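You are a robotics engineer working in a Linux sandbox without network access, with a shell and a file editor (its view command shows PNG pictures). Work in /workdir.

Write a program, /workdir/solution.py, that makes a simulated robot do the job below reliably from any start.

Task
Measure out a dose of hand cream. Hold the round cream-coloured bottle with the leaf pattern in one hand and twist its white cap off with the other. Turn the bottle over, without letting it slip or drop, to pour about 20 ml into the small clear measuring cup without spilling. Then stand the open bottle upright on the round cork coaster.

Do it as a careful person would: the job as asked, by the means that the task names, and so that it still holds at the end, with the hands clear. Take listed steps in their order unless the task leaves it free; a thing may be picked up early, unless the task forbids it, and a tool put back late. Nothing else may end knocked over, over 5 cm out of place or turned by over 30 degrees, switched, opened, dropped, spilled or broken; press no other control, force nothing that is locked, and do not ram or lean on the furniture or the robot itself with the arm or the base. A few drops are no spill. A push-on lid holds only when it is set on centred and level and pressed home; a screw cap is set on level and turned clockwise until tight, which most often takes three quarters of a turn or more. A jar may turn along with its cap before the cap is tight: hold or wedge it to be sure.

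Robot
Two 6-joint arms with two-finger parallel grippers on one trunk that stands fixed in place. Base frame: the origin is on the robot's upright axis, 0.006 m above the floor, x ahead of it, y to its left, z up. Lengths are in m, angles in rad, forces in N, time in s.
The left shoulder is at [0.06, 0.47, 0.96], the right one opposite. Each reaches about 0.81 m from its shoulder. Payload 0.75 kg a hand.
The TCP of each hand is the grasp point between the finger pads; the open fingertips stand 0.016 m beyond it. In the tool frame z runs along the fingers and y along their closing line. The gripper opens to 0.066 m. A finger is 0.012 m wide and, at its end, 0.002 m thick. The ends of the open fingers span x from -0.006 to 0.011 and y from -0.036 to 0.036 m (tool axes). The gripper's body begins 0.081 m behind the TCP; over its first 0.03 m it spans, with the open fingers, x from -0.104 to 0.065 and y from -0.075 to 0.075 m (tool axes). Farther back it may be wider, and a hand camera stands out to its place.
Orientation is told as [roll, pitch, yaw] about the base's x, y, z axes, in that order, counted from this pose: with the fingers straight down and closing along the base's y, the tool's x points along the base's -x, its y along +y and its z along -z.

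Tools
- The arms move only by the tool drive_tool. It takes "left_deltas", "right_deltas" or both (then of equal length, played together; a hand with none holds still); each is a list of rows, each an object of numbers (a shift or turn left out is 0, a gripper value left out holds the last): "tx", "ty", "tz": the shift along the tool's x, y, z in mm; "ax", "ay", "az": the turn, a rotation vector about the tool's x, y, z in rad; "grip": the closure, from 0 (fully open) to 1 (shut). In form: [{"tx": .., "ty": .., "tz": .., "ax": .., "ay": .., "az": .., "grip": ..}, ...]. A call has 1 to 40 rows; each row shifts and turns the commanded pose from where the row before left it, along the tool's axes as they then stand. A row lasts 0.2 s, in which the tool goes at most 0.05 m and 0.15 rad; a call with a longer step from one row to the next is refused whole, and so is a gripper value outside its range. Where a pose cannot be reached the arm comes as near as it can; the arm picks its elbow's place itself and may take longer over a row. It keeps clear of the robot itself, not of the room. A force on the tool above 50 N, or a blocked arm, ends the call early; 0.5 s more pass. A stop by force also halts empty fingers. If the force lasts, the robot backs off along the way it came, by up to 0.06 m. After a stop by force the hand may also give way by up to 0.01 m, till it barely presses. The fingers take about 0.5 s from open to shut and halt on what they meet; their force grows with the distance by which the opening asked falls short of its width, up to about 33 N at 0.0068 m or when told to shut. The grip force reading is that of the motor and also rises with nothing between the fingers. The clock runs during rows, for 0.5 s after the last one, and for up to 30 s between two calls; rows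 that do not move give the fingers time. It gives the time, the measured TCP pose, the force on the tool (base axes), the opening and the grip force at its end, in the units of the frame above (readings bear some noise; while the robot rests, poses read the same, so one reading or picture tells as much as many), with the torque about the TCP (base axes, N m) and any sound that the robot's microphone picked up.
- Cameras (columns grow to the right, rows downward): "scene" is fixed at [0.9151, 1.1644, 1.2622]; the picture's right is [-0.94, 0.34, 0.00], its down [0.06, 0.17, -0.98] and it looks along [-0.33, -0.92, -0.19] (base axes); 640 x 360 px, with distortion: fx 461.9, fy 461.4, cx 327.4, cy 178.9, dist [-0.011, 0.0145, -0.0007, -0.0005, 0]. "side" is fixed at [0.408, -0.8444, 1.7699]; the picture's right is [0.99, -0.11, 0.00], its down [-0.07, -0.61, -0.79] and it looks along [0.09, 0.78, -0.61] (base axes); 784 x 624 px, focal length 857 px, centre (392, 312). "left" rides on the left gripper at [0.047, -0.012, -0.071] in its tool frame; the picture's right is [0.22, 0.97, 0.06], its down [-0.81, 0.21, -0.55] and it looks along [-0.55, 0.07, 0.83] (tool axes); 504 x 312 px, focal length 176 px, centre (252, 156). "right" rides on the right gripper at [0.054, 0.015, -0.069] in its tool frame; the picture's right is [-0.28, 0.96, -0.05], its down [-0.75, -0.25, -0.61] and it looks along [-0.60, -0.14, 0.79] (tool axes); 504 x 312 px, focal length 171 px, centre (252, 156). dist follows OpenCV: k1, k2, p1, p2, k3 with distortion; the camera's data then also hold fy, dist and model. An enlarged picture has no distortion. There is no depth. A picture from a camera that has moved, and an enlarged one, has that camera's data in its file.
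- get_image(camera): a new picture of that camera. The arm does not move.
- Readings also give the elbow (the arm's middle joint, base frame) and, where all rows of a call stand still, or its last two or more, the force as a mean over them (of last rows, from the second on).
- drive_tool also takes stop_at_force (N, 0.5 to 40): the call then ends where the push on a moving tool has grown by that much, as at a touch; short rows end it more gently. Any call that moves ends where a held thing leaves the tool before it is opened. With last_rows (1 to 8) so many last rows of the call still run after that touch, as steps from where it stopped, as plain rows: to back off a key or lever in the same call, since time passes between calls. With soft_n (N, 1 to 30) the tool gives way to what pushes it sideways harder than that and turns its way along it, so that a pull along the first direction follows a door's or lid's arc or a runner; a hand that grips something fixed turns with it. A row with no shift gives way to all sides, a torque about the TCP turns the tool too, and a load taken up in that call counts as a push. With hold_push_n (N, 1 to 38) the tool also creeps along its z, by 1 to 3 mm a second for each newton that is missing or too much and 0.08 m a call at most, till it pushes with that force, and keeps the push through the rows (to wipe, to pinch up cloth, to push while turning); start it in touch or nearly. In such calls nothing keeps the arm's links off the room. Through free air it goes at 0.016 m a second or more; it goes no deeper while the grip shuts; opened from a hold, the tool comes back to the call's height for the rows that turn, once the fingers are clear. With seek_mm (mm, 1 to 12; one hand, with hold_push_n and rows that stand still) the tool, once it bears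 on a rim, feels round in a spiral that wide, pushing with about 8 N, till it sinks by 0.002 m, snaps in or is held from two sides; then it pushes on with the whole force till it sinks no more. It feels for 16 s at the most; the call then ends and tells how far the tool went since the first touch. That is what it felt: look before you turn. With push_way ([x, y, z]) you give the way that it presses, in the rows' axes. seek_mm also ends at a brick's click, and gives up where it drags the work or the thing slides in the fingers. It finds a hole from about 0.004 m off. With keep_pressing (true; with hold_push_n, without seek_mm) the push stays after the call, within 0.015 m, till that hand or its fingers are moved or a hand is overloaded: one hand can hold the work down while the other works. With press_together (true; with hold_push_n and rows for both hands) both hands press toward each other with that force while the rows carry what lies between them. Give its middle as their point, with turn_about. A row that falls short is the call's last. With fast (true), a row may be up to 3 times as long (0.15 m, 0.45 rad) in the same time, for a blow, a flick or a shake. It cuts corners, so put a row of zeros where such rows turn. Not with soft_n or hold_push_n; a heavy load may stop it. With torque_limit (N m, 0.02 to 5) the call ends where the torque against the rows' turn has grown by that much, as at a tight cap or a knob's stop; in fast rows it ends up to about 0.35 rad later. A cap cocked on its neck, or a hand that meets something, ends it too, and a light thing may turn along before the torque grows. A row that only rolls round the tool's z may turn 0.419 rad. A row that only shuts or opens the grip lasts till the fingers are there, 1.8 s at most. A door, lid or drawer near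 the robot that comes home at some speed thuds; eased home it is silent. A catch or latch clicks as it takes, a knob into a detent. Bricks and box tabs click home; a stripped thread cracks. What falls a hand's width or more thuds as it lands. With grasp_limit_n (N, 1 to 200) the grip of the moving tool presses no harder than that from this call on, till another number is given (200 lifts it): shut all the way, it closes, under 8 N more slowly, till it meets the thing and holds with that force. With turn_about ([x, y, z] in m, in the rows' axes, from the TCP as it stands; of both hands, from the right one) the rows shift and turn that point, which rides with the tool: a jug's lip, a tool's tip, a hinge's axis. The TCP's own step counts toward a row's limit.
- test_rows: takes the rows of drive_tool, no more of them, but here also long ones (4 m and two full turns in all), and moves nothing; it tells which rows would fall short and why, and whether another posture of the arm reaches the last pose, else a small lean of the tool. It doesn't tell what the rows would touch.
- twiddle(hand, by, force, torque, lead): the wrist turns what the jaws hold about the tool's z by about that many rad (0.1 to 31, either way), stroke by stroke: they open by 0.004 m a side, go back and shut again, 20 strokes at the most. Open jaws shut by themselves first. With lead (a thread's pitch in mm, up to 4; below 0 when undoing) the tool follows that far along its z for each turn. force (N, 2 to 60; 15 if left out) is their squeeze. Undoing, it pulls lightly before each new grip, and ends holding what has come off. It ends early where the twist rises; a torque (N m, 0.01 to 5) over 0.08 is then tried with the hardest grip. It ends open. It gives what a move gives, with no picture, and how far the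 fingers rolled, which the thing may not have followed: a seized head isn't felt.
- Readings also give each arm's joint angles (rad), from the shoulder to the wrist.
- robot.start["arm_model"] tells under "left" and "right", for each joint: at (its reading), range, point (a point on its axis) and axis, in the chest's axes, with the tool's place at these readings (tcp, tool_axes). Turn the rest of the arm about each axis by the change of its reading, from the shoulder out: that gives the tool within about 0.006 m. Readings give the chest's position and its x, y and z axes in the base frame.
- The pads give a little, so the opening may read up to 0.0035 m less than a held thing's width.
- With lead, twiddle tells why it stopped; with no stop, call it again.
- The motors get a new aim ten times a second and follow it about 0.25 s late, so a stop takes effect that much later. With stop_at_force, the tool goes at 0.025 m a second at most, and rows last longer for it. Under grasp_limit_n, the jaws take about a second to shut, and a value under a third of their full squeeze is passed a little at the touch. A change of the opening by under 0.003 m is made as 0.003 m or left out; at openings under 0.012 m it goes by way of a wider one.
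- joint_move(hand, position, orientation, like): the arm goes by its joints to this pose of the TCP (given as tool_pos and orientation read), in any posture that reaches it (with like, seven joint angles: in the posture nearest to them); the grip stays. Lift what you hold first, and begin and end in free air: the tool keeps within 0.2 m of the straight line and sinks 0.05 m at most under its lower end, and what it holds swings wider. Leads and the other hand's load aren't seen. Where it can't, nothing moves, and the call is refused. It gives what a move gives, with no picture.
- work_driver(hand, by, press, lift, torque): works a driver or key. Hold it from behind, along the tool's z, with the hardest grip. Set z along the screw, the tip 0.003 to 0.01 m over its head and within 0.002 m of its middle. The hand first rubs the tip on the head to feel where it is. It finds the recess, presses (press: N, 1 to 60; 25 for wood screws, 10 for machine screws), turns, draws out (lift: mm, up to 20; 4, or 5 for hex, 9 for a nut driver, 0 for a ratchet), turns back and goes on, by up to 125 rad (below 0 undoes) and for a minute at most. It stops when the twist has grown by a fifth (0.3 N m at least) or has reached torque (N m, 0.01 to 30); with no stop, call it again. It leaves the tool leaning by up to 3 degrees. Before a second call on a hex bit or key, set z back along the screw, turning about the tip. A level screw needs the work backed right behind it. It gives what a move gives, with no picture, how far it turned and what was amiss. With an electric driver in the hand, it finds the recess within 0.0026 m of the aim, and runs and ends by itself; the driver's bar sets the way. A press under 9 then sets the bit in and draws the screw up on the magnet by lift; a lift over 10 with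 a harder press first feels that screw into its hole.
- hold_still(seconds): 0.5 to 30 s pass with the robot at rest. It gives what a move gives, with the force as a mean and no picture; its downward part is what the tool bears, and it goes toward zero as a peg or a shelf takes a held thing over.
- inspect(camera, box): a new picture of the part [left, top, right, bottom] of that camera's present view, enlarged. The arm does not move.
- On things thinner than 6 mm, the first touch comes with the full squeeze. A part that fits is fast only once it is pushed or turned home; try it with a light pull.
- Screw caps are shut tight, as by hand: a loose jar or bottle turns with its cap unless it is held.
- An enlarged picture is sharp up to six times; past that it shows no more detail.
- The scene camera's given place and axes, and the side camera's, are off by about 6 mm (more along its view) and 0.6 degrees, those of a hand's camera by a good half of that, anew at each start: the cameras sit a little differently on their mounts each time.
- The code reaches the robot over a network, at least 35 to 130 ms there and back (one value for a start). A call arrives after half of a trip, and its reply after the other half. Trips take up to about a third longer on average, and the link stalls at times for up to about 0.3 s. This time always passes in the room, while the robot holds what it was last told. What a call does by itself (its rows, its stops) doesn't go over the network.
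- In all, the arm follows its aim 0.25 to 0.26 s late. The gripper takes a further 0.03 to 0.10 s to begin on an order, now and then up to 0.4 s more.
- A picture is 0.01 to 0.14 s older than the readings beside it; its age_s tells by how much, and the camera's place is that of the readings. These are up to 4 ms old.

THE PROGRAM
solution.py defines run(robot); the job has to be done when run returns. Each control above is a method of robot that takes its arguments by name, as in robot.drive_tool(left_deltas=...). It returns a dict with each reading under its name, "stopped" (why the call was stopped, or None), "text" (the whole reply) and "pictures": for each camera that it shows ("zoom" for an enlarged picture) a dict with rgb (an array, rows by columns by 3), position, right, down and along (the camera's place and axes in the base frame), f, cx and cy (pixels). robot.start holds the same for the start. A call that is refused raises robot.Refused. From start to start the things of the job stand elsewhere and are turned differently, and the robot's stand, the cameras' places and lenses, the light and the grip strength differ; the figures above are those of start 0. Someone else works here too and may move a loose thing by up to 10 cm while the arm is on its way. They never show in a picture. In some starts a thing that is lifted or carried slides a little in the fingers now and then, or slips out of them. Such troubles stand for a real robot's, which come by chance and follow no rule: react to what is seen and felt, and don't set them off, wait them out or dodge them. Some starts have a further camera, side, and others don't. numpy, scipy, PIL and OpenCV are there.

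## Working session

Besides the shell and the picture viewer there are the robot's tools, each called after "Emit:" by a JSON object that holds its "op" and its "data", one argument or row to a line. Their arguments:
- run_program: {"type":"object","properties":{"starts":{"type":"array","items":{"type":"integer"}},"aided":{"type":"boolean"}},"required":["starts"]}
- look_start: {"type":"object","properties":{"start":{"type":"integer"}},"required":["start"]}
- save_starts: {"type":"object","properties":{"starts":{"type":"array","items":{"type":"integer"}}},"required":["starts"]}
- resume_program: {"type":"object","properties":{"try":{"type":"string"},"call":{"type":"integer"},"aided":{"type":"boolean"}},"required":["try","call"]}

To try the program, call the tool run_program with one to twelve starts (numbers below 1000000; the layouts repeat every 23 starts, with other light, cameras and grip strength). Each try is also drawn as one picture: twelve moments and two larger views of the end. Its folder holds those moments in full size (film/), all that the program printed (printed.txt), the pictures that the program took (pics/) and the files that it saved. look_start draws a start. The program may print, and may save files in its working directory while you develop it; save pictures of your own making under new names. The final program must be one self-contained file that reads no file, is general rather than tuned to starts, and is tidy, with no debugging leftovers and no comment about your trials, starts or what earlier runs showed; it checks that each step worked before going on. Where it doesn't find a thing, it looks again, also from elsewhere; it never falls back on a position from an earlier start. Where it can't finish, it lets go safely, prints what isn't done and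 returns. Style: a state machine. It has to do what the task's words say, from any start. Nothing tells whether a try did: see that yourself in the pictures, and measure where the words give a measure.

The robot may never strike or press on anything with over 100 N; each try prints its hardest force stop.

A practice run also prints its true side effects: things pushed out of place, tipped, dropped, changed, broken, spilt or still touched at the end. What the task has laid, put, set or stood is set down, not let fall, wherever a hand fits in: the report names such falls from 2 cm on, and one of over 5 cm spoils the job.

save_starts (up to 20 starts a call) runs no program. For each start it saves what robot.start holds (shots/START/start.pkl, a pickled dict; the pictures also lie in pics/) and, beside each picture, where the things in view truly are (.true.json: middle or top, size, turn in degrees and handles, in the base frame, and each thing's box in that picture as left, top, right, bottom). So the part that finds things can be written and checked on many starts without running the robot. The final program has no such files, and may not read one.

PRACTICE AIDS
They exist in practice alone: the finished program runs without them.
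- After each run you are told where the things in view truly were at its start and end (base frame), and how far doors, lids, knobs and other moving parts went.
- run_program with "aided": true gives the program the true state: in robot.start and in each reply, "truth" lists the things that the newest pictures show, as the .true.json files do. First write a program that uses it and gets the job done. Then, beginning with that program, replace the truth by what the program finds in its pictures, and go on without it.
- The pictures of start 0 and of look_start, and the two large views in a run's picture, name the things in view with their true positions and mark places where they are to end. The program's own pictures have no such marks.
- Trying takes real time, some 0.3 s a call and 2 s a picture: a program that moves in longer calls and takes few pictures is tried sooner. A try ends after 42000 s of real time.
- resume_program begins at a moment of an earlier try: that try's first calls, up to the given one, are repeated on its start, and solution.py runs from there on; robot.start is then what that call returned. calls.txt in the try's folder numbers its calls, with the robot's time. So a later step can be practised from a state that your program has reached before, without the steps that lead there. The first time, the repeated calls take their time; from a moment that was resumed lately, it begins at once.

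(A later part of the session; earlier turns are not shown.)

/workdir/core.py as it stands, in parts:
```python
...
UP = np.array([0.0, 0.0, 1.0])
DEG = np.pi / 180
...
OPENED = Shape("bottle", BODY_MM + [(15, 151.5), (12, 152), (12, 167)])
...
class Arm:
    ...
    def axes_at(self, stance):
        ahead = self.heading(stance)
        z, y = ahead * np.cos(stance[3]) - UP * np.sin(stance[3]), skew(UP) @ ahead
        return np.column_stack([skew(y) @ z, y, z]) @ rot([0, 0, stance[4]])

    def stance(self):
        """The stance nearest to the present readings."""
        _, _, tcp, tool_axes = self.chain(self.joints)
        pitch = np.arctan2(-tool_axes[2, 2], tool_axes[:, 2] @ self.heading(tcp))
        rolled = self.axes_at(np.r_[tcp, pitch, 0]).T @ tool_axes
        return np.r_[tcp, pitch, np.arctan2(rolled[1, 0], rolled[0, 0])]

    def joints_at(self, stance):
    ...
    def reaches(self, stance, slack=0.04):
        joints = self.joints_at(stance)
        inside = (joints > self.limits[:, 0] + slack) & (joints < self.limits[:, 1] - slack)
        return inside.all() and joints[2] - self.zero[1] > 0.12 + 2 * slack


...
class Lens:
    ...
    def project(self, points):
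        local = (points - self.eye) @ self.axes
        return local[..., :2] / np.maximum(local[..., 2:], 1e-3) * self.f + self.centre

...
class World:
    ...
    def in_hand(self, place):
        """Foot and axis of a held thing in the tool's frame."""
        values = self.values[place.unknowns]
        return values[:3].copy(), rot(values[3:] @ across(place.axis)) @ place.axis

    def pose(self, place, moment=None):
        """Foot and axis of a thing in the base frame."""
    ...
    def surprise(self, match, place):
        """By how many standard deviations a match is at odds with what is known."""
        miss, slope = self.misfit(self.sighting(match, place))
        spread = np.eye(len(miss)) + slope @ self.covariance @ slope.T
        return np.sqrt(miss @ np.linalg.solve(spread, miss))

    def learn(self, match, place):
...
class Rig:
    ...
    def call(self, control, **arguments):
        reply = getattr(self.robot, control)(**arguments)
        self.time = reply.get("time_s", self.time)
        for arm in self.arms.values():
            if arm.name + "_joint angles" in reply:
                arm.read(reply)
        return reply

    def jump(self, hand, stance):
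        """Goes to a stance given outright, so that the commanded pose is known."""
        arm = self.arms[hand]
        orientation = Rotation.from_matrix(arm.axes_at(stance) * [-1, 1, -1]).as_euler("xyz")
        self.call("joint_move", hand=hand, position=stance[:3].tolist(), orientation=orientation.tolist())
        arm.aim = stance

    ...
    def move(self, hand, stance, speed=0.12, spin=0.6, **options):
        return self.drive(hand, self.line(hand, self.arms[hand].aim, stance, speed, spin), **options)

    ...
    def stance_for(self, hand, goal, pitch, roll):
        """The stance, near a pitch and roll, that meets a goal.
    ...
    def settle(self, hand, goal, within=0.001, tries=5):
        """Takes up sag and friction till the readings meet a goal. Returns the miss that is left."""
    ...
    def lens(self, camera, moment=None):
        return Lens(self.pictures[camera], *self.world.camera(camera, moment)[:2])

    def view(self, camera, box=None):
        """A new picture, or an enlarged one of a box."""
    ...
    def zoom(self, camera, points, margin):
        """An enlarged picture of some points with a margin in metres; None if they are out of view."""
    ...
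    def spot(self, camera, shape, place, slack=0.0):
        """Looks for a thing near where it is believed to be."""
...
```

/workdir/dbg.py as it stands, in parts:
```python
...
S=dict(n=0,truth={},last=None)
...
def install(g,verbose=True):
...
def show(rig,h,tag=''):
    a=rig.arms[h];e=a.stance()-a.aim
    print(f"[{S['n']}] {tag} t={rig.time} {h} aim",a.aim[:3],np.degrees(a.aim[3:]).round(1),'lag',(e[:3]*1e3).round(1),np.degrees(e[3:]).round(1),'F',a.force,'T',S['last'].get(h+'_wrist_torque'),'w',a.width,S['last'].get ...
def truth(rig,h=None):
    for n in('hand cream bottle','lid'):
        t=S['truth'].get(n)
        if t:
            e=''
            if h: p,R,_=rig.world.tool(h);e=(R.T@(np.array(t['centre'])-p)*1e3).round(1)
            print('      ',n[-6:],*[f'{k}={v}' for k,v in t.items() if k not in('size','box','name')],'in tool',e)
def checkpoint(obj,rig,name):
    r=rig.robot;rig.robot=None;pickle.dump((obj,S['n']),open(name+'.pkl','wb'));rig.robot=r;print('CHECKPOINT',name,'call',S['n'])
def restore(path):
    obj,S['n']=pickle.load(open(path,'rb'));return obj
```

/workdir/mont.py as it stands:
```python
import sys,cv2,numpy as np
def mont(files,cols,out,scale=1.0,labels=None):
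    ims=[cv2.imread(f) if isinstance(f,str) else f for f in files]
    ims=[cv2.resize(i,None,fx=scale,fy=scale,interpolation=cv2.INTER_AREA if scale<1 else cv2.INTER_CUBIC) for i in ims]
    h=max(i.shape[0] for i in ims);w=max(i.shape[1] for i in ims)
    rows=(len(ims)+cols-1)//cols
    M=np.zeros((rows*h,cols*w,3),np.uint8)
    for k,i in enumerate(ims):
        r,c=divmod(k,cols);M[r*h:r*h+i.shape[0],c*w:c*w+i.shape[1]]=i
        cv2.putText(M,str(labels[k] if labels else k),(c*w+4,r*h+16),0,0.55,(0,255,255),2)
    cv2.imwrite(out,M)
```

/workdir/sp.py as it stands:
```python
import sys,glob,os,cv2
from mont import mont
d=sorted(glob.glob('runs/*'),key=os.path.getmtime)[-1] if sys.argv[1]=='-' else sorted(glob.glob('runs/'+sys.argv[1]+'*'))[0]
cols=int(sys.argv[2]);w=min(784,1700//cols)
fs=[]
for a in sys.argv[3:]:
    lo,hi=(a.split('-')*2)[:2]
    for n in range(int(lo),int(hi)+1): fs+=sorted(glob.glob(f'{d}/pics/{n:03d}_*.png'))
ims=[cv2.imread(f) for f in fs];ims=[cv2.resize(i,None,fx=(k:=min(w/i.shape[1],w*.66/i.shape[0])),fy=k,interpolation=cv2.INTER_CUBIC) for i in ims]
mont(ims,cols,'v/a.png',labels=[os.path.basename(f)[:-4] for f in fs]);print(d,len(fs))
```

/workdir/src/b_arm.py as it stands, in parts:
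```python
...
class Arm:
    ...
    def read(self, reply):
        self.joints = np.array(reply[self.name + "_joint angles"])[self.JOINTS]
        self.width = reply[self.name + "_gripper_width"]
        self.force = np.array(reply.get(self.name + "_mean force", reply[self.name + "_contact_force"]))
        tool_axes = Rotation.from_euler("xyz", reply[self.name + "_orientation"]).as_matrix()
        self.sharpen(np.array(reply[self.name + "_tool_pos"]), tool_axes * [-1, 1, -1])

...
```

Emit:
{"op": "resume_program", "data": {
  "try": "008_start1",
  "call": 40,
  "aided": true
}}

```text
start 1: the program ran to its end; ended at 105 s after 61 calls; force stops 0; side effects: cream pump is still touched; picture: runs/010_start1/film.png
truly, at the start (base frame, m): hand cream bottle middle [0.473, -0.033, 0.962], turned -23.0 degrees; measuring cup middle [0.62, -0.16, 0.906], turned 147.0 degrees; cork coaster middle [0.703, 0.116, 0.88], turned 76.0 degrees; lid middle [0.473, -0.033, 1.041], turned -23.0 degrees
truly, at the end (base frame, m): hand cream bottle middle [0.462, 0.011, 0.997], turned -11.0 degrees; measuring cup middle [0.62, -0.16, 0.906], turned 147.0 degrees; cork coaster middle [0.703, 0.116, 0.88], turned 76.0 degrees; lid middle [0.566, 0.287, 0.886], turned -168.0 degrees; lantern dock middle [0.594, 0.484, 0.888], turned -86.0 degrees; second sideboard drawer middle [0.524, 0.071, 0.74], slid to 0.0 (shut 0.0, open 0.288); lantern dock cord middle [0.745, 0.505, 0.929]; lantern dock plug middle [0.79, 0.498, 1.098], turned -86.0 degrees; first sideboard drawer middle [0.493, 0.494, 0.74], slid to 0.0 (shut 0.0, open 0.288); lantern switch middle [0.415, 0.585, 0.913], turned to -7.0 degrees (shut -7.0, open 7.0); rechargeable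 lantern middle [0.443, 0.626, 0.993], turned -34.0 degrees
truly, parts that move: second sideboard drawer slides from 0 (shut) to 288 (open) mm: 0 at the start, 0 to 0 on the way, 0 at the end; third sideboard drawer slides from 0 (shut) to 288 (open) mm: 0 at the start, 0 to 0 on the way, 0 at the end; first sideboard drawer slides from 0 (shut) to 288 (open) mm: 0 at the start, 0 to 0 on the way, 0 at the end; lantern switch turns from -7 (shut) to 7 (open) degrees: -7 at the start, -7 to -7 on the way, -7 at the end
0.011, 0.997] yaw=-11.0 tilt=28 foot_top_z=[0.904, 1.091] in tool [ 11.8   3.  130. ]
       lid centre=[0.421, 0.058, 1.108] yaw=-43.0 tilt=24 foot_top_z=[1.094, 1.121] in tool [2.6 0.5 3. ]
go left [0.5458 0.2233 1.1167 1.5488 0.    ] False
[94] TEXT left hand out of reach, approached as far as the arm can: row 17 (row 17: the arm is stretched; short by 0.004 m and 0.052 rad)
[ 0.0315  0.0804 -0.0413]
[94]  t=94.1 left aim [0.5432 0.2286 1.1467] [85.5 -0.3] lag [-57.3 -72.2  -7.7] [-10.3 -70.7] F [-9.8  7.7 -5. ] T [-0.3, -0.2, -0.05] w 0.0281 31.2 q [0.   1.94 1.24]
go left [0.5189 0.2352 0.9468 1.5496 0.    ] False
[0.0586 0.0541 0.0233]
[95]  t=97.3 left aim [0.5762 0.3074 0.9545] [99.1 70.7] lag [-112.1 -122.3  -28.8] [-19.7 -77.9] F [ 9.9 -7.2  3. ] T [0.25, 0.26, -0.07] w 0.0281 30.8 q [ 0.28  1.11 -0.1 ]
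go left [0.5191 0.2352 0.9168 1.5496 0.    ] False
[ 0.0753 -0.0036  0.0149]
[96]  t=98.8 left aim [0.6312 0.3575 0.9455] [108.5  77.9] lag [-179.6 -111.1  -41.8] [-27.8 -78.3] F [ 17.4 -11.2   2.3] T [0.05, -0.17, -0.02] w 0.0281 30.8 q [ 0.51  1.09 -0.46]
go left [ 0.5192  0.2353  0.9048  1.5497 -0.    ] False
[ 0.0389 -0.0568  0.0014]
[97]  t=100.2 left aim [0.6989 0.3464 0.9466] [116.6  78.3] lag [-210.   -43.8  -42.2] [-28.5 -69.4] F [-21.2   1.4   2.2] T [0.11, -0.19, 0.17] w 0.0278 30.6 q [ 0.59  1.31 -0.63]
go left [ 0.5193  0.2353  0.8998  1.5497 -0.    ] False
[-0.0394 -0.0548 -0.0066]
[98]  t=101.9 left aim [0.7292 0.2791 0.9419] [117.3  69.4] lag [-163.9   21.4  -33.6] [-24.8 -60.2] F [-26.7   3.3  -1.4] T [-0.11, -0.26, 0.14] w 0.0281 30.6 q [ 0.55  1.57 -0.42]
       bottle centre=[0.462, 0.011, 0.997] yaw=-11.0 tilt=28 foot_top_z=[0.904, 1.091] in tool [ -68.5 -307.9   71.5]
       lid centre=[0.562, 0.297, 0.9] yaw=170.0 tilt=29 foot_top_z=[0.884, 0.916] in tool [-3.1 -4.2  2.8]
       bottle centre=[0.462, 0.011, 0.997] yaw=-11.0 tilt=28 foot_top_z=[0.904, 1.091] in tool [ -67.1 -304.4   74.4]
       lid centre=[0.566, 0.287, 0.886] yaw=-168.0 tilt=0 foot_top_z=[0.878, 0.894] in tool [-9.6  0.5 19.2]
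go left [0.5185 0.2354 1.0168 1.5493 0.    ] False
[100] TEXT left hand out of reach, approached as far as the arm can: row 5 (row 5: the arm is stretched; short by 0.003 m and 0.0 rad)
       bottle centre=[0.462, 0.011, 0.997] yaw=-11.0 tilt=28 foot_top_z=[0.904, 1.091] in tool [ -15.3 -257.7  117.2]
       lid centre=[0.566, 0.287, 0.886] yaw=-168.0 tilt=0 foot_top_z=[0.878, 0.894] in tool [16.6 54.  83.4]
CHECKPOINT open call 101
```

```bash
cd /workdir && sed -e 's/foot_top_z=\[[^]]*\]//; s/ T \[[^]]*\]//; s/aim \[[^]]*\]//' runs/010_start1/printed.txt | cut -c1-150 | head -78; ls runs/010_start1/pics/*.png | xargs -n1 basename | tr '\n' ' '; python3 sp.py 010 3 85-120
```

```text
go right [ 0.4317 -0.0712  0.9717  0.1489  0.0247] True
[-0.0011  0.0011 -0.0013]
[42]  t=31.9 right  [7.6 1.5] lag [ 0.7 -0.8 -1.8] [0.3 0.1] F [3.  0.3 3.5] w 0.066 0.1 q [-0.   -0.71  0.03]
go right [ 0.4489 -0.0533  0.9683  0.1489  0.0243] True
[-0.0001 -0.0004  0.0023]
[46]  t=35.9 right  [7.  1.4] lag [ -3.4  -0.3 -12.7] [1.9 0. ] F [-7.7 -6.3  1.2] w 0.066 0.1 q [ 0.   -0.66  0.02]
go right [ 0.4591 -0.0426  0.9663  0.1489  0.024 ] True
[-0.0013  0.0009 -0.0008]
[48]  t=37.8 right  [7.4 1.5] lag [-2.7 -1.9 -7.4] [0.8 0.2] F [-10.2 -10.5   2.3] w 0.066 0.0 q [ 0.01 -0.65  0.02]
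go right [ 0.4708 -0.0305  0.964   0.1489  0.0237] True
[-0.0005  0.0013  0.0003]
[49]  t=39.2 right  [7.7 1.2] lag [-2.2 -3.2 -7.7] [1.  0.3] F [ -9.5 -11.    2.3] w 0.066 0.1 q [ 0.01 -0.61  0.02]
       bottle centre=[0.473, -0.033, 0.962] yaw=-23.0 tilt=0  in tool [1.3 1.  0.3]
       lid centre=[0.473, -0.033, 1.041] yaw=-23.0 tilt=0  in tool [-76.9   1.  -10.9]
[50]  t=40.6 right  [7.7 1.2] lag [-2.6 -1.5 -7.6] [ 1.  -0.1] F [-8.84 -9.27  4.41] w 0.0547 30.4 q [-0.   -0.61  0.02]
       bottle centre=[0.474, -0.034, 0.962] yaw=-23.0 tilt=0  in tool [ 1.6 -1.9 -0.7]
       lid centre=[0.474, -0.034, 1.041] yaw=-23.0 tilt=0  in tool [-76.6  -2.2 -12. ]
[52]  t=43.7 right  [4.7 1.2] lag [ -0.9  -0.1 -38.9] [4.1 0. ] F [ -1.3   0.2 -12.9] w 0.0547 30.1 q [-0.   -0.53  0.02]
       bottle centre=[0.475, -0.032, 0.991] yaw=-23.0 tilt=0  in tool [ 1.2 -1.2 -0.9]
       lid centre=[0.476, -0.032, 1.07] yaw=-23.0 tilt=0  in tool [-77.1  -2.1 -11.7]
go right [ 0.4596  0.0135  1.0008  0.2496 -0.4711] True
[ 0.0006 -0.0004 -0.0015]
[55]  t=47.8 right  [ 12.6 -27.2] lag [ -2.7  -1.  -13.1] [1.5 0.3] F [-10.2 -11.2   0. ] w 0.0547 29.8 q [ 0.02 -0.31 -0.49]
       bottle centre=[0.463, 0.01, 1.001] yaw=-11.0 tilt=28  in tool [ 2.4 -2.6 -0.7]
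       lid centre=[0.438, 0.038, 1.071] yaw=-11.0 tilt=28  in tool [-76.2  -2.6 -12. ]
   [56] spot left bottle share 0.77 seen 0.77 surprise 0.5 doubt 5.4 moved [-0.2 -0.1  3.1]
   [57] spot scene bottle share 0.80 seen 0.80 surprise 2.7 doubt 1.9 moved [  5.8 -16.4  -6.9]
go left [0.406  0.0652 1.1492 1.0528 0.    ] True
   [59] spot left bottle share 0.85 seen 0.85 surprise 0.6 doubt 3.1 moved [ 0.   0.3 -1.1]
go left [0.4099 0.0616 1.1398 1.0551 1.3963] True
   [61] spot left bottle share 0.87 seen 0.87 surprise 2.7 doubt 1.3 moved [ 1.8 -0.8 -5.6]
go left [0.4162 0.0554 1.1254 1.0598 2.8798] True
   [64] spot left bottle share 0.81 seen 0.81 surprise 1.1 doubt 1.0 moved [-0.3  1.   2. ]
go left [0.4244 0.048  1.1041 1.0573 2.8798] True
[-0.0001 -0.0003 -0.0012]
[65]  t=60.6 left  [ 59.9 165. ] lag [-0.3  1.  -2.1] [0.2 0.2] F [ 3.5 -3.5  8.1] w 0.0499 0.1 q [-0.    1.25 -2.88]
       bottle centre=[0.463, 0.01, 1.001] yaw=-11.0 tilt=28  in tool [ -0.6   4.8 112.1]
       lid centre=[0.438, 0.038, 1.071] yaw=-11.0 tilt=28  in tool [ 0.4  2.1 32.7]
go left [0.4297 0.043  1.0909 1.0573 2.8798] True
[-0.0008  0.0008  0.0023]
[70]  t=65.2 left  [ 59.4 164.8] lag [  0.3  -2.  -12.1] [1.3 0.1] F [-0.9  0.3 -1. ] w 0.0499 0.2 q [ 0.    1.23 -2.88]
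       bottle centre=[0.463, 0.01, 1.001] yaw=-11.0 tilt=28  in tool [ 1.   4.4 93.3]
       lid centre=[0.438, 0.038, 1.071] yaw=-11.0 tilt=28  in tool [ 1.2  1.9 13.9]
go left [0.4335 0.0395 1.0813 1.0573 2.8798] True
[-0.0002  0.0004  0.0031]
[75]  t=69.4 left  [ 59.6 164.9] lag [ -1.6   0.  -10.5] [ 1.5 -0. ] F [-4.1  2.2 -0.1] w 0.0499 0.0 q [ 0.01  1.21 -2.88]
       bottle centre=[0.463, 0.01, 1.001] yaw=-11.0 tilt=28  in tool [ 2.7  4.4 81.9]
       lid centre=[0.438, 0.038, 1.071] yaw=-11.0 tilt=28  in tool [2.3 2.  2.6]
[75]  t=69.4 right  [ 12.6 -27.2] lag [ -2.9  -0.8 -13.3] [1.6 0.2] F [-8.6 -8.4 -0.9] w 0.0547 29.7 q [ 0.01 -0.31 -0.48]
[78]  t=70.9 left  [ 59.6 164.9] lag [ -1.7  -0.2 -10.3] [ 1.5 -0. ] F [-9.64  9.8  -2.96] w 0.0281 31.0 q [ 0.    1.21 -2.88]
[78]  t=70.9 right  [ 12.6 -27.2] lag [ -3.1  -0.7 -13.3] [1.6 0.3] F [-8.06 -8.16 -0.53] w 0.0547 30.3 q [ 0.01 -0.31 -0.48]
       bottle centre=[0.463, 0.01, 1.001] yaw=-11.0 tilt=28  in tool [ 2.5  4.2 82.1]
       lid centre=[0.438, 0.038, 1.071] yaw=-11.0 tilt=28  in tool [2.1 1.7 2.7]
[79]  t=73.3 left  [ 59.6 109.9] lag [ -1.3  -0.9 -11.3] [1.5 0.5] F [-0.3  0.4  1.3] w 0.0281 30.8 q [ 0.    1.21 -1.93]
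[79]  t=73.3 right  [ 12.6 -27.2] lag [ -2.2  -1.4 -13.6] [ 1.6 -0.4] F [-6.9 -8.4 -0.7] w 0.0547 30.1 q [ 0.01 -0.31 -0.5 ]
       bottle centre=[0.464, 0.01, 1.0] yaw=-11.0 tilt=29  in tool [-1.3  4.1 83.1]
       lid centre=[0.438, 0.038, 1.071] yaw=40.0 tilt=29  in tool [-0.1  2.5  2.5]
[80]  t=76.0 left  [59.6 54.9] lag [ -1.6  -1.1 -13.4] [1.6 0.3] F [-8.4  9.1 -5.3] w 0.0281 29.9 q [ 0.01  1.21 -0.97]
[80]  t=76.0 right  [ 12.6 -27.2] lag [ -2.   -1.2 -14.9] [ 1.8 -1.3] F [-6.  -7.6 -1.7] w 0.0547 30.6 q [ 0.01 -0.31 -0.5 ]
       bottle centre=[0.464, 0.01, 0.999] yaw=-10.0 tilt=29  in tool [-3.8  2.3 83.2]
       lid centre=[0.437, 0.039, 1.069] yaw=92.0 tilt=30  in tool [-1.2  0.5  2.8]
[81]  t=78.3 left  [59.6 -0.1] lag [ -2.9  -2.8 -13.7] [1.6 0.4] F [-0.6 -1.   0.5] w 0.0281 31.1 q [ 0.01  1.21 -0.01]
[81]  t=78.3 right  [ 12.6 -27.2] lag [ -2.3  -0.9 -15.4] [ 1.8 -1.1] F [-5.5 -7.1 -2.6] w 0.0547 30.3 q [ 0.01 -0.31 -0.5 ]
       bottle centre=[0.464, 0.01, 0.999] yaw=-10.0 tilt=29  in tool [-3.8  0.5 83.7]
       lid centre=[0.435, 0.037, 1.07] yaw=153.0 tilt=29  in tool [-1.7 -1.4  2.4]
[83]  t=80.8 left  [ 59.6 -55.1] lag [ -3.3  -4.2 -13.5] [1.5 0.1] F [-1.7 -0.8  0.5] w 0.0281 31.0 q [0.01 1.21 0.95]
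[83]  t=80.8 right  [ 12.6 -27.2] lag [ -3.3  -0.4 -15.7] [1.8 0.3] F [-6.7 -6.8 -1.8] w 0.0547 30.3 q [ 0.01 -0.31 -0.48]
       bottle centre=[0.463, 0.01, 0.998] yaw=-11.0 tilt=28  in tool [-1.6 -1.  85.1]
       lid centre=[0.434, 0.036, 1.071] yaw=-151.0 tilt=27  in tool [ 0.5 -2.1  2.4]
[85]  t=83.2 left  [  59.6 -110.1] lag [ -3.   -3.8 -14.8] [1.8 0.5] F [-9.5  7.8 -7.6] w 0.0281 30.4 q [0.01 1.22 1.91]
[85]  t=83.2 right  [ 12.6 -27.2] lag [ -3.2  -0.5 -16.4] [2.  0.2] F [-6.4 -4.5 -2.3] w 0.0547 29.8 q [ 0.01 -0.3  -0.48]
       bottle centre=[0.463, 0.01, 0.997] yaw=-11.0 tilt=28  in tool [ 0.7 -2.5 86. ]
       lid centre=[0.434, 0.036, 1.071] yaw=-102.0 tilt=26  in tool [ 2.7 -1.4  2.4]
[86]  t=85.6 left  [  59.6 -165.1] lag [ -2.7  -4.2 -15.3] [1.8 0.2] F [-7.7  7.  -6. ] w 0.0281 29.9 q [0.01 1.22 2.87]
[86]  t=85.6 right  [ 12.6 -27.2] lag [ -2.8  -0.7 -16.4] [1.9 0.3] F [-6.1 -6.1 -1.4] w 0.0547 30.1 q [ 0.01 -0.3  -0.48]
       bottle centre=[0.463, 0.01, 0.997] yaw=-11.0 tilt=28  in tool [ 2.3 -0.7 86.2]
       lid centre=[0.435, 0.037, 1.071] yaw=-44.0 tilt=25  in tool [2.1 0.2 2.6]
[87]  t=86.9 left  [  59.6 -165.1] lag [  0.3  -7.1 -31.5] [3.  0.1] F [ 3.4 -6.1 -5. ] w 0.0281 30.4 q [0.   1.25 2.88]
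045_zoom.png 065_zoom.png 066_zoom.png 068_zoom.png 071_zoom.png 075_zoom.png 089_zoom.png 090_zoom.png 096_zoom.png 098_zoom.png 106_zoom.png 107_zoom.png 108_left.png 109_right.png 119_left.png runs/010_start1 9
```

View /workdir/v/a.png

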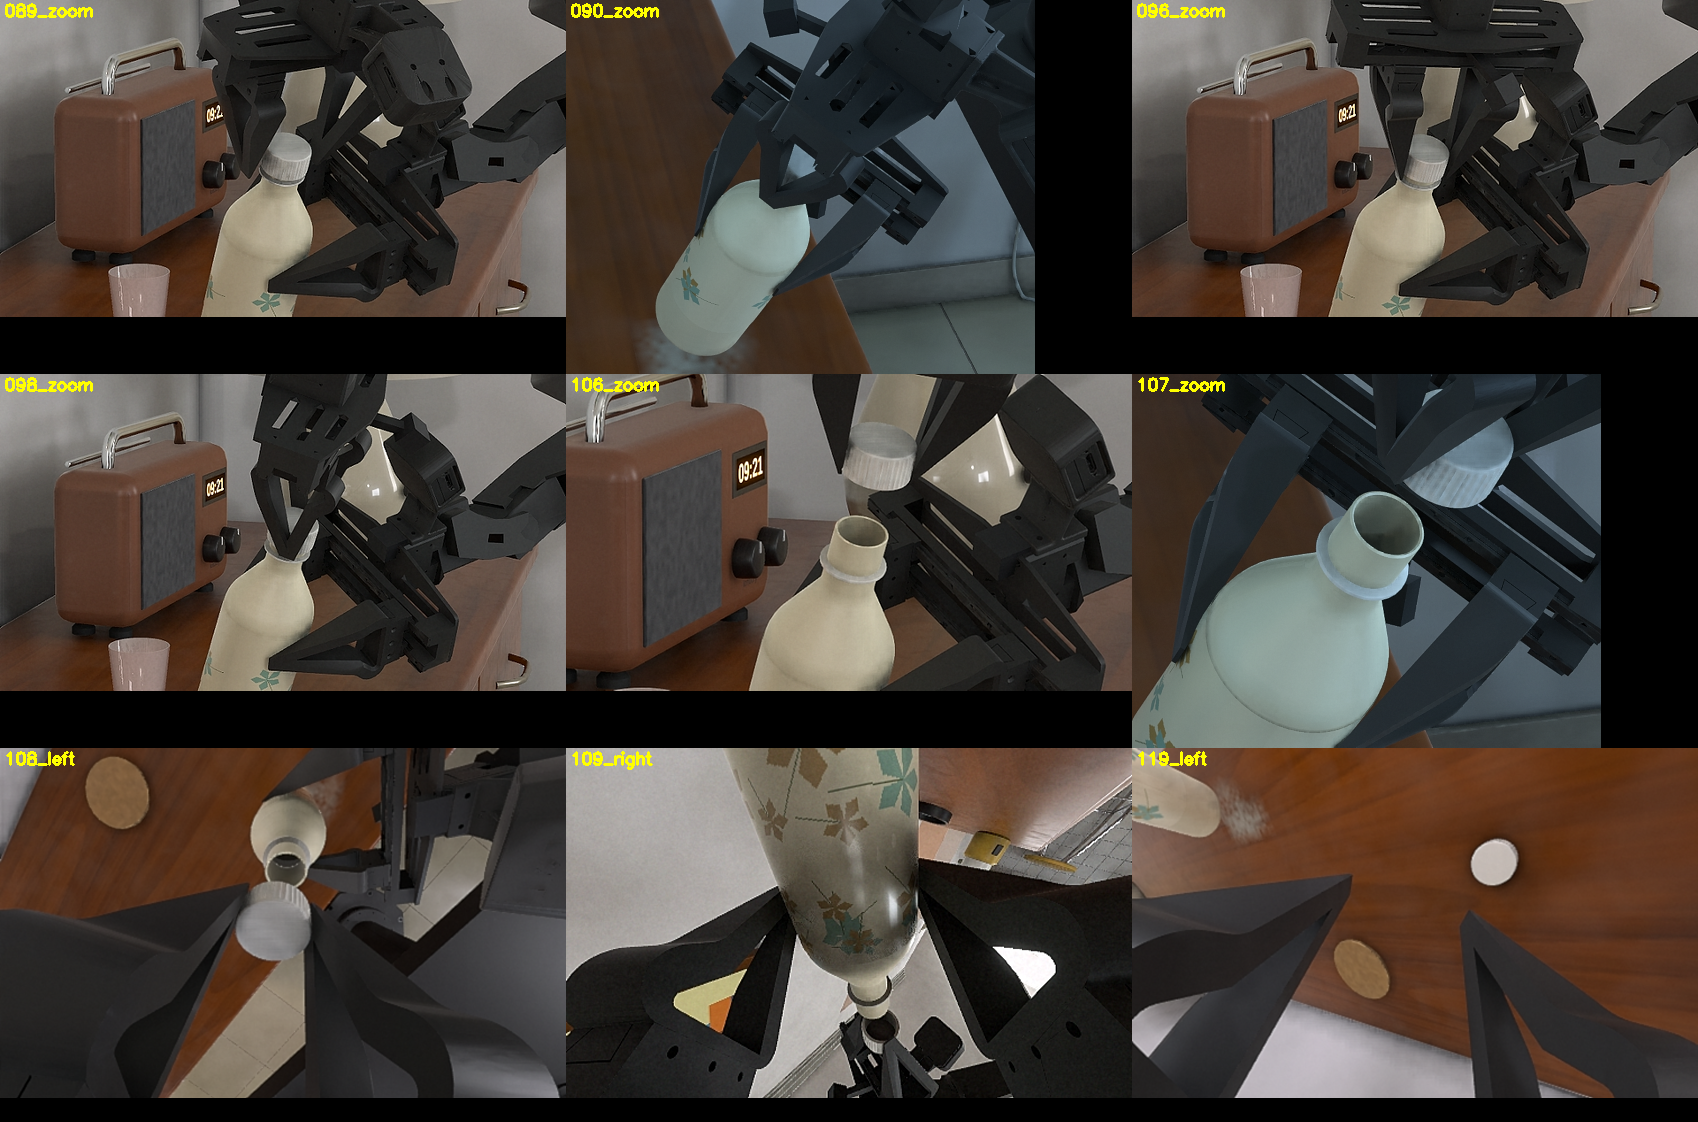

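```bash
cd /workdir && cat > solution.py <<'E'
import sys; sys.path.insert(0,'/workdir')
import core,dbg,time
from core import *
from dbg import show,truth
dbg.install(vars(core))
def run(robot):
    rig,th,held=dbg.restore('/workdir/runs/010_start1/open.pkl');rig.robot=robot;W=rig.world
    P,Q='right','left';p,q=rig.arms[P],rig.arms[Q]
    def look(cam,shape,place):
        m=rig.spot(cam,shape,place)
        if m.seen>.5 and m.share>.6 and W.surprise(m,place)<10: W.learn(m,place)
    def go(h,goal,pitch,roll,**k):
        a=rig.arms[h];s=rig.stance_for(h,goal,pitch,roll);t=s+a.aim-a.stance();assert a.reaches(t);rig.move(h,t,**k)
    C=W.pose(th['cup'][1])[0]
    best=None
    for pit in range(30,80,5):
        for roll in range(-170,170,10):
            s=np.r_[.60,.04,W.table+.075,pit*DEG,roll*DEG]
            if q.reaches(s,.08):
                L=rig.lens(Q,{Q:(q.joints_at(s),False)});px=L.project(C+UP*.03);c=np.hypot(px[0]-252,px[1]-70)
                if best is None or c<best[0]:best=c,s,L.eye
    print(best);rig.jump(Q,best[1]);show(rig,Q);look(Q,*th['cup']);rig.view(Q)
    f,u=W.in_hand(held)
    def goal(roll):
        tilt=np.arccos((p.axes_at(np.r_[C,20*DEG,roll])@u)[2])
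        h=max(.085,.167*np.cos(tilt)+.03*np.sin(tilt)+.025)
        return (f+u*.167,W.pose(th['cup'][1])[0]+UP*h,None,None)
    for roll in(10,40,55):
        go(P,goal(roll*DEG),20*DEG,roll*DEG);show(rig,P);truth(rig,P)
    look(Q,OPENED,held);look('scene',OPENED,held);rig.view(P);rig.view(Q)
    dbg.checkpoint((rig,th,held),rig,'pour')
    for roll in range(60,125,5):
        go(P,goal(roll*DEG),20*DEG,roll*DEG,spin=.2);print(rig.settle(P,goal(roll*DEG),.004,0));rig.call('hold_still',seconds=1.0);show(rig,P)
        print(dbg.S['truth']['hand cream bottle'],dbg.S['truth']['measuring cup'])
        pts=np.array([C,C+UP*.1])
        rig.zoom(Q,pts,.02);rig.zoom('scene',pts,.02)
        if roll in(90,110):rig.view(P)
    print(dbg.S['last']['text'])
    go(P,goal(50*DEG),20*DEG,50*DEG);rig.zoom(Q,pts,.02);rig.zoom('scene',pts,.02)
E
```

```text
(no output)
```

Emit:
{"op": "resume_program", "data": {
  "try": "010_start1",
  "call": 101,
  "aided": true
}}

```text
start 1: the program crashed; ended at 105 s after 1 calls; force stops 0; side effects: cream pump is still touched; picture: runs/011_start1/film.png
truly, at the start (base frame, m): hand cream bottle middle [0.473, -0.033, 0.962], turned -23.0 degrees; measuring cup middle [0.62, -0.16, 0.906], turned 147.0 degrees; cork coaster middle [0.703, 0.116, 0.88], turned 76.0 degrees; lid middle [0.473, -0.033, 1.041], turned -23.0 degrees
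truly, at the end (base frame, m): hand cream bottle middle [0.462, 0.011, 0.997], turned -11.0 degrees; measuring cup middle [0.62, -0.16, 0.906], turned 147.0 degrees; cork coaster middle [0.703, 0.116, 0.88], turned 76.0 degrees; lid middle [0.566, 0.287, 0.886], turned -168.0 degrees; lantern dock middle [0.594, 0.484, 0.888], turned -86.0 degrees; second sideboard drawer middle [0.524, 0.071, 0.74], slid to 0.0 (shut 0.0, open 0.288); lantern dock cord middle [0.745, 0.505, 0.929]; lantern dock plug middle [0.79, 0.498, 1.098], turned -86.0 degrees; first sideboard drawer middle [0.493, 0.494, 0.74], slid to 0.0 (shut 0.0, open 0.288); lantern switch middle [0.415, 0.585, 0.913], turned to -7.0 degrees (shut -7.0, open 7.0); rechargeable lantern middle [0.443, 0.626, 0.993], turned -34.0 degrees
truly, parts that move: second sideboard drawer slides from 0 (shut) to 288 (open) mm: 0 at the start, 0 to 0 on the way, 0 at the end; third sideboard drawer slides from 0 (shut) to 288 (open) mm: 0 at the start, 0 to 0 on the way, 0 at the end; first sideboard drawer slides from 0 (shut) to 288 (open) mm: 0 at the start, 0 to 0 on the way, 0 at the end; lantern switch turns from -7 (shut) to 7 (open) degrees: -7 at the start, -7 to -7 on the way, -7 at the end
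(np.float64(111.23398148246118), array([0.6   , 0.04  , 0.9508, 0.5236, 1.3963]), array([0.5779, 0.1158, 0.9651]))
Traceback (most recent call last):
  File "solution.py", line 22, in run
    print(best);rig.jump(Q,best[1]);show(rig,Q);look(Q,*th['cup']);rig.view(Q)
                ~~~~~~~~^^^^^^^^^^^
  File "/workdir/core.py", line 545, in jump
    self.call("joint_move", hand=hand, position=stance[:3].tolist(), orientation=orientation.tolist())
    ~~~~~~~~~^^^^^^^^^^^^^^^^^^^^^^^^^^^^^^^^^^^^^^^^^^^^^^^^^^^^^^^^^^^^^^^^^^^^^^^^^^^^^^^^^^^^^^^^^
  File "/workdir/dbg.py", line 11, in call2
    r=call(self,control,**k);S['n']+=1;S['last']=r
  File "/workdir/core.py", line 534, in call
    reply = getattr(self.robot, control)(**arguments)
Refused: it found no way there; nothing moved
```

```bash
cd /workdir && python3 - <<'E'
s=open('solution.py').read()
s=s.replace("    print(best);rig.jump(Q,best[1]);show(rig,Q);look(Q,*th['cup']);rig.view(Q)\n","    print(best,q.stance());rig.jump(Q,np.r_[.52,.26,W.table+.13,60*DEG,0])\n")
s=s.replace("    look(Q,OPENED,held);look('scene'","    rig.move(Q,best[1]+[0,0,.015,0,0]);show(rig,Q);look(Q,*th['cup']);look(Q,OPENED,held);look('scene'")
open('solution.py','w').write(s)
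E
```

```text
(no output)
```

Emit:
{"op": "resume_program", "data": {
  "try": "010_start1",
  "call": 101,
  "aided": true
}}

```text
start 1: the program ran to its end; ended at 161 s after 67 calls; force stops 0; side effects: cream pump tipped; cream pump is still touched; picture: runs/012_start1/film.png
truly, at the start (base frame, m): hand cream bottle middle [0.473, -0.033, 0.962], turned -23.0 degrees; measuring cup middle [0.62, -0.16, 0.906], turned 147.0 degrees; cork coaster middle [0.703, 0.116, 0.88], turned 76.0 degrees; lid middle [0.473, -0.033, 1.041], turned -23.0 degrees
truly, at the end (base frame, m): hand cream bottle middle [0.583, -0.109, 0.991], turned -47.0 degrees; measuring cup middle [0.637, -0.16, 0.906], turned 138.0 degrees; cork coaster middle [0.703, 0.116, 0.88], turned 76.0 degrees; second sideboard drawer middle [0.524, 0.071, 0.74], slid to 0.0 (shut 0.0, open 0.288); lid middle [0.566, 0.287, 0.886], turned -168.0 degrees; third sideboard drawer middle [0.555, -0.353, 0.74], slid to 0.0 (shut 0.0, open 0.288); radio middle [0.748, -0.488, 0.974], turned -91.0 degrees; radio volume knob middle [0.696, -0.539, 0.934], turned to 0.0 degrees (shut 0.0, open 270.0)
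truly, parts that move: second sideboard drawer slides from 0 (shut) to 288 (open) mm: 0 at the start, 0 to 0 on the way, 0 at the end; first sideboard drawer slides from 0 (shut) to 288 (open) mm: 0 at the start, 0 to 0 on the way, 0 at the end; lantern switch turns from -7 (shut) to 7 (open) degrees: -7 at the start, -7 to -7 on the way, -7 at the end; third sideboard drawer slides from 0 (shut) to 288 (open) mm: 0 at the start, 0 to 0 on the way, 0 at the end; radio volume knob turns from 0 (shut) to 270 (open) degrees: 0 at the start, 0 to 0 on the way, 0 at the end; radio tuning knob turns from 0 (shut) to 270 (open) degrees: 0 at the start, 0 to 0 on the way, 0 at the end
0836  0.9979] [ 17.4 100.3] lag [ -5.   -0.5 -35.5] [ 3.4 -0.5] F [-5.99 -4.03 -8.4 ] T [0.14, -0.43, 0.05] w 0.0547 30.0 q [-0.01 -0.16  1.75]
{'name': 'hand cream bottle', 'centre': [0.588, -0.083, 0.965], 'size': [0.06, 0.06, 0.168], 'yaw': 125.0, 'tilt': 95, 'foot_top_z': [0.927, 1.002]} {'name': 'measuring cup', 'centre': [0.637, -0.16, 0.906], 'size': [0.048, 0.047, 0.055], 'yaw': 138.0, 'tilt': 0, 'foot_top_z': [0.878, 0.933]}
[-0.0011  0.0002  0.0098]
[150]  t=148.6 right aim [ 0.597  -0.0843  1.014 ] [ 16.6 105.5] lag [ -3.1  -0.8 -45.2] [ 4.2 -0. ] F [  2.25   1.07 -10.59] T [-0.06, -0.09, 0.05] w 0.0547 30.5 q [ 0.01 -0.14  1.83]
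{'name': 'hand cream bottle', 'centre': [0.594, -0.084, 0.972], 'size': [0.06, 0.06, 0.168], 'yaw': 124.0, 'tilt': 100, 'foot_top_z': [0.927, 1.017]} {'name': 'measuring cup', 'centre': [0.637, -0.16, 0.906], 'size': [0.048, 0.047, 0.055], 'yaw': 138.0, 'tilt': 0, 'foot_top_z': [0.878, 0.933]}
[-0.0006 -0.0018  0.0018]
[154]  t=151.6 right aim [ 0.5983 -0.0843  1.0299] [ 15.8 110. ] lag [ -2.5   1.1 -45.5] [ 4.3 -0.3] F [  1.28   2.31 -11.66] T [0.21, -0.32, -0.04] w 0.0547 30.6 q [-0.02 -0.11  1.93]
{'name': 'hand cream bottle', 'centre': [0.596, -0.082, 0.987], 'size': [0.06, 0.06, 0.168], 'yaw': 120.0, 'tilt': 104, 'foot_top_z': [0.937, 1.038]} {'name': 'measuring cup', 'centre': [0.637, -0.16, 0.906], 'size': [0.048, 0.047, 0.055], 'yaw': 138.0, 'tilt': 0, 'foot_top_z': [0.878, 0.933]}
[ 0.0001 -0.0005  0.0016]
[159]  t=154.8 right aim [ 0.601  -0.087   1.0363] [ 15.7 115.2] lag [ -2.3   1.3 -46.8] [ 4.5 -0.2] F [  2.56   1.33 -11.36] T [0.12, -0.34, 0.0] w 0.0547 30.3 q [ 0.  -0.1  2. ]
{'name': 'hand cream bottle', 'centre': [0.599, -0.084, 0.993], 'size': [0.06, 0.06, 0.168], 'yaw': 120.0, 'tilt': 109, 'foot_top_z': [0.936, 1.05]} {'name': 'measuring cup', 'centre': [0.637, -0.16, 0.906], 'size': [0.048, 0.047, 0.055], 'yaw': 138.0, 'tilt': 0, 'foot_top_z': [0.878, 0.933]}
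[-0.0008 -0.0007 -0.0003]
[163]  t=157.9 right aim [ 0.6048 -0.0887  1.0431] [ 15.5 120.2] lag [ -1.7   1.8 -46.5] [ 4.3 -0.2] F [ -0.99   0.45 -12.15] T [0.34, -0.37, -0.07] w 0.0547 30.3 q [-0.02 -0.08  2.11]
{'name': 'hand cream bottle', 'centre': [0.603, -0.086, 1.0], 'size': [0.06, 0.06, 0.168], 'yaw': 118.0, 'tilt': 113, 'foot_top_z': [0.937, 1.064]} {'name': 'measuring cup', 'centre': [0.637, -0.16, 0.906], 'size': [0.048, 0.047, 0.055], 'yaw': 138.0, 'tilt': 0, 'foot_top_z': [0.878, 0.933]}
5.96 times; it has an f, cx and cy of its own
```

```bash
cd /workdir && sed -e "s/foot_top_z=\[[^]]*\]//; s/ T \[[^]]*\]//; s/aim \[[^]]*\]//; s/'size': \[[^]]*\]//g; s/'name': //g; s/'foot_top_z'//g" runs/012_start1/printed.txt | cut -c1-170 | head -42; ls runs/012_start1/pics/*.png | xargs -n1 basename | tr '\n' ' '; python3 sp.py 012 6 120-220
```

```text
(np.float64(111.23398148246118), array([0.6   , 0.04  , 0.9508, 0.5236, 1.3963]), array([0.5779, 0.1158, 0.9651])) [0.5769 0.2678 0.9912 1.608  0.069 ]
[103]  t=110.2 right  [18. 10.] lag [ -4.3   0.2 -23.5] [ 2.7 -0.3] F [-9.6 -4.9 -6.5] w 0.0547 30.5 q [ 0.01 -0.16  0.16]
       bottle centre=[0.6, -0.155, 0.985] yaw=-43.0 tilt=13  in tool [ 2.8 -1.9 -1.3]
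       lid centre=[0.566, 0.287, 0.886] yaw=-168.0 tilt=0  in tool [ 87.8 389.  213.9]
[104]  t=112.0 right  [17.3 40.3] lag [ -2.6  -4.  -16.6] [ 2.1 -0.4] F [-13.7  -7.3   0.9] w 0.0547 30.1 q [ 0.01 -0.17  0.69]
       bottle centre=[0.586, -0.125, 0.993] yaw=-46.0 tilt=39  in tool [ 2.1 -1.  -1.1]
       lid centre=[0.566, 0.287, 0.886] yaw=-168.0 tilt=0  in tool [251.3 256.4 229.6]
[105]  t=113.3 right  [17.9 55.4] lag [ -3.2  -3.9 -16. ] [ 2.3 -0.4] F [-12.6  -8.4   1.2] w 0.0547 30.4 q [ 0.01 -0.18  0.95]
       bottle centre=[0.579, -0.107, 0.977] yaw=-48.0 tilt=53  in tool [ 1.6 -0.2 -1.5]
       lid centre=[0.566, 0.287, 0.886] yaw=-168.0 tilt=0  in tool [277.4 184.9 229.5]
[106]  t=117.1 left  [30. 80.] lag [23.2 -9.2  8.4] [18.2 -4.1] F [-5.5  4.5  3.7] w 0.053 0.0 q [-0.    1.21 -1.32]
   [107] spot left cup share 0.97 seen 0.93 surprise 13.9 doubt 1.7 moved [18.4 -0.8 -0.1]
   [108] spot left bottle share 0.66 seen 0.66 surprise 3.4 doubt 1.7 moved [ 4.7 -2.7  0.5]
   [109] spot scene bottle share 0.53 seen 0.53 surprise 4.7 doubt 1.2 moved [-0.5 11.1  5.2]
CHECKPOINT pour call 111
[ 0.0003 -0.0007 -0.0001]
[113]  t=120.7 right  [17.7 60.3] lag [ -3.3  -2.9 -16.1] [ 2.  -0.3] F [-12.33  -7.94   1.29] w 0.0547 30.3 q [-0.   -0.2   1.05]
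{'hand cream bottle', 'centre': [0.58, -0.101, 0.973], , 'yaw': -47.0, 'tilt': 58, : [0.901, 1.045]} {'measuring cup', 'centre': [0.637, -0.16, 0.906], , 'yaw': 138.0, 't
[-0.0006  0.0003 -0.0021]
[117]  t=123.7 right  [18.  65.3] lag [ -2.4  -3.6 -14.9] [ 1.8 -0.4] F [-12.82  -9.36   0.16] w 0.0547 30.4 q [-0.   -0.21  1.13]
{'hand cream bottle', 'centre': [0.581, -0.099, 0.97], , 'yaw': -48.0, 'tilt': 62, : [0.902, 1.037]} {'measuring cup', 'centre': [0.637, -0.16, 0.906], , 'yaw': 138.0, 't
[0.0003 0.0001 0.0011]
[121]  t=126.8 right  [18.2 70.4] lag [ -2.6  -3.8 -16.2] [ 1.9 -0.6] F [-11.09  -9.11   1.91] w 0.0547 30.6 q [ 0.01 -0.21  1.21]
{'hand cream bottle', 'centre': [0.58, -0.095, 0.962], , 'yaw': -49.0, 'tilt': 67, : [0.9, 1.024]} {'measuring cup', 'centre': [0.637, -0.16, 0.906], , 'yaw': 138.0, 'til
[ 0.0005  0.0003 -0.0001]
[125]  t=129.8 right  [18.1 75.6] lag [ -3.1  -4.1 -16. ] [ 2.1 -0.3] F [-12.91 -10.59   0.96] w 0.0547 30.6 q [ 0.01 -0.22  1.3 ]
{'hand cream bottle', 'centre': [0.58, -0.092, 0.958], , 'yaw': -50.0, 'tilt': 72, : [0.902, 1.014]} {'measuring cup', 'centre': [0.637, -0.16, 0.906], , 'yaw': 138.0, 't
[-0.0006 -0.0004 -0.0003]
[129]  t=132.9 right  [17.9 80.3] lag [ -2.6  -3.9 -16. ] [ 2.2 -0.5] F [-13.   -10.74   1.42] w 0.0547 30.5 q [-0.   -0.23  1.39]
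{'hand cream bottle', 'centre': [0.582, -0.089, 0.951], , 'yaw': -49.0, 'tilt': 76, : [0.901, 1.002]} {'measuring cup', 'centre': [0.637, -0.16, 0.906], , 'yaw': 138.0, '
[ 0.0003 -0.0003 -0.0005]
[133]  t=136.0 right  [17.8 85.5] lag [ -2.7  -3.3 -15.3] [ 1.7 -0.1] F [-13.37 -11.63   0.19] w 0.0547 30.2 q [ 0.01 -0.24  1.48]
{'hand cream bottle', 'centre': [0.582, -0.087, 0.955], , 'yaw': -45.0, 'tilt': 81, : [0.911, 0.998]} {'measuring cup', 'centre': [0.637, -0.16, 0.906], , 'yaw': 138.0, '
[ 0.001  -0.0008  0.0047]
[137]  t=139.1 right  [18.3 90.1] lag [ -4.   -2.7 -20.3] [ 2.1 -0.3] F [-11.35  -9.28  -1.26] w 0.0547 30.4 q [-0.01 -0.21  1.58]
{'hand cream bottle', 'centre': [0.583, -0.085, 0.956], , 'yaw': -49.0, 'tilt': 86, : [0.919, 0.993]} {'measuring cup', 'centre': [0.637, -0.16, 0.906], , 'yaw': 138.0, '
[ 0.0001 -0.0013  0.0055]
[142]  t=142.2 right  [17.9 95.3] lag [ -4.   -1.3 -25.6] [ 2.6 -0.3] F [-7.41 -3.83 -3.69] w 0.0547 29.6 q [ 0.   -0.18  1.66]
{'hand cream bottle', 'centre': [0.586, -0.083, 0.962], , 'yaw': 73.0, 'tilt': 90, : [0.932, 0.993]} {'measuring cup', 'centre': [0.637, -0.16, 0.906], , 'yaw': 138.0, 't
[ 0.0007 -0.0009  0.0094]
[146]  t=145.3 right  [ 17.4 100.3] lag [ -5.   -0.5 -35.5] [ 3.4 -0.5] F [-5.99 -4.03 -8.4 ] w 0.0547 30.0 q [-0.01 -0.16  1.75]
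{'hand cream bottle', 'centre': [0.588, -0.083, 0.965], , 'yaw': 125.0, 'tilt': 95, : [0.927, 1.002]} {'measuring cup', 'centre': [0.637, -0.16, 0.906], , 'yaw': 138.0, '
121_left.png 128_zoom.png 129_zoom.png 130_zoom.png 131_right.png 132_left.png 136_zoom.png 137_zoom.png 140_zoom.png 141_zoom.png 145_zoom.png 146_zoom.png 149_zoom.png 150_zoom.png 153_zoom.png 154_zoom.png 158_zoom.png 159_zoom.png 162_zoom.png 163_zoom.png 164_right.png 168_zoom.png 169_zoom.png 172_zoom.png 173_zoom.png 176_zoom.png 177_zoom.png 181_zoom.png 182_zoom.png 183_right.png 186_zoom.png 187_zoom.png 190_zoom.png 192_zoom.png 194_zoom.png 195_zoom.png runs/012_start1 36
```

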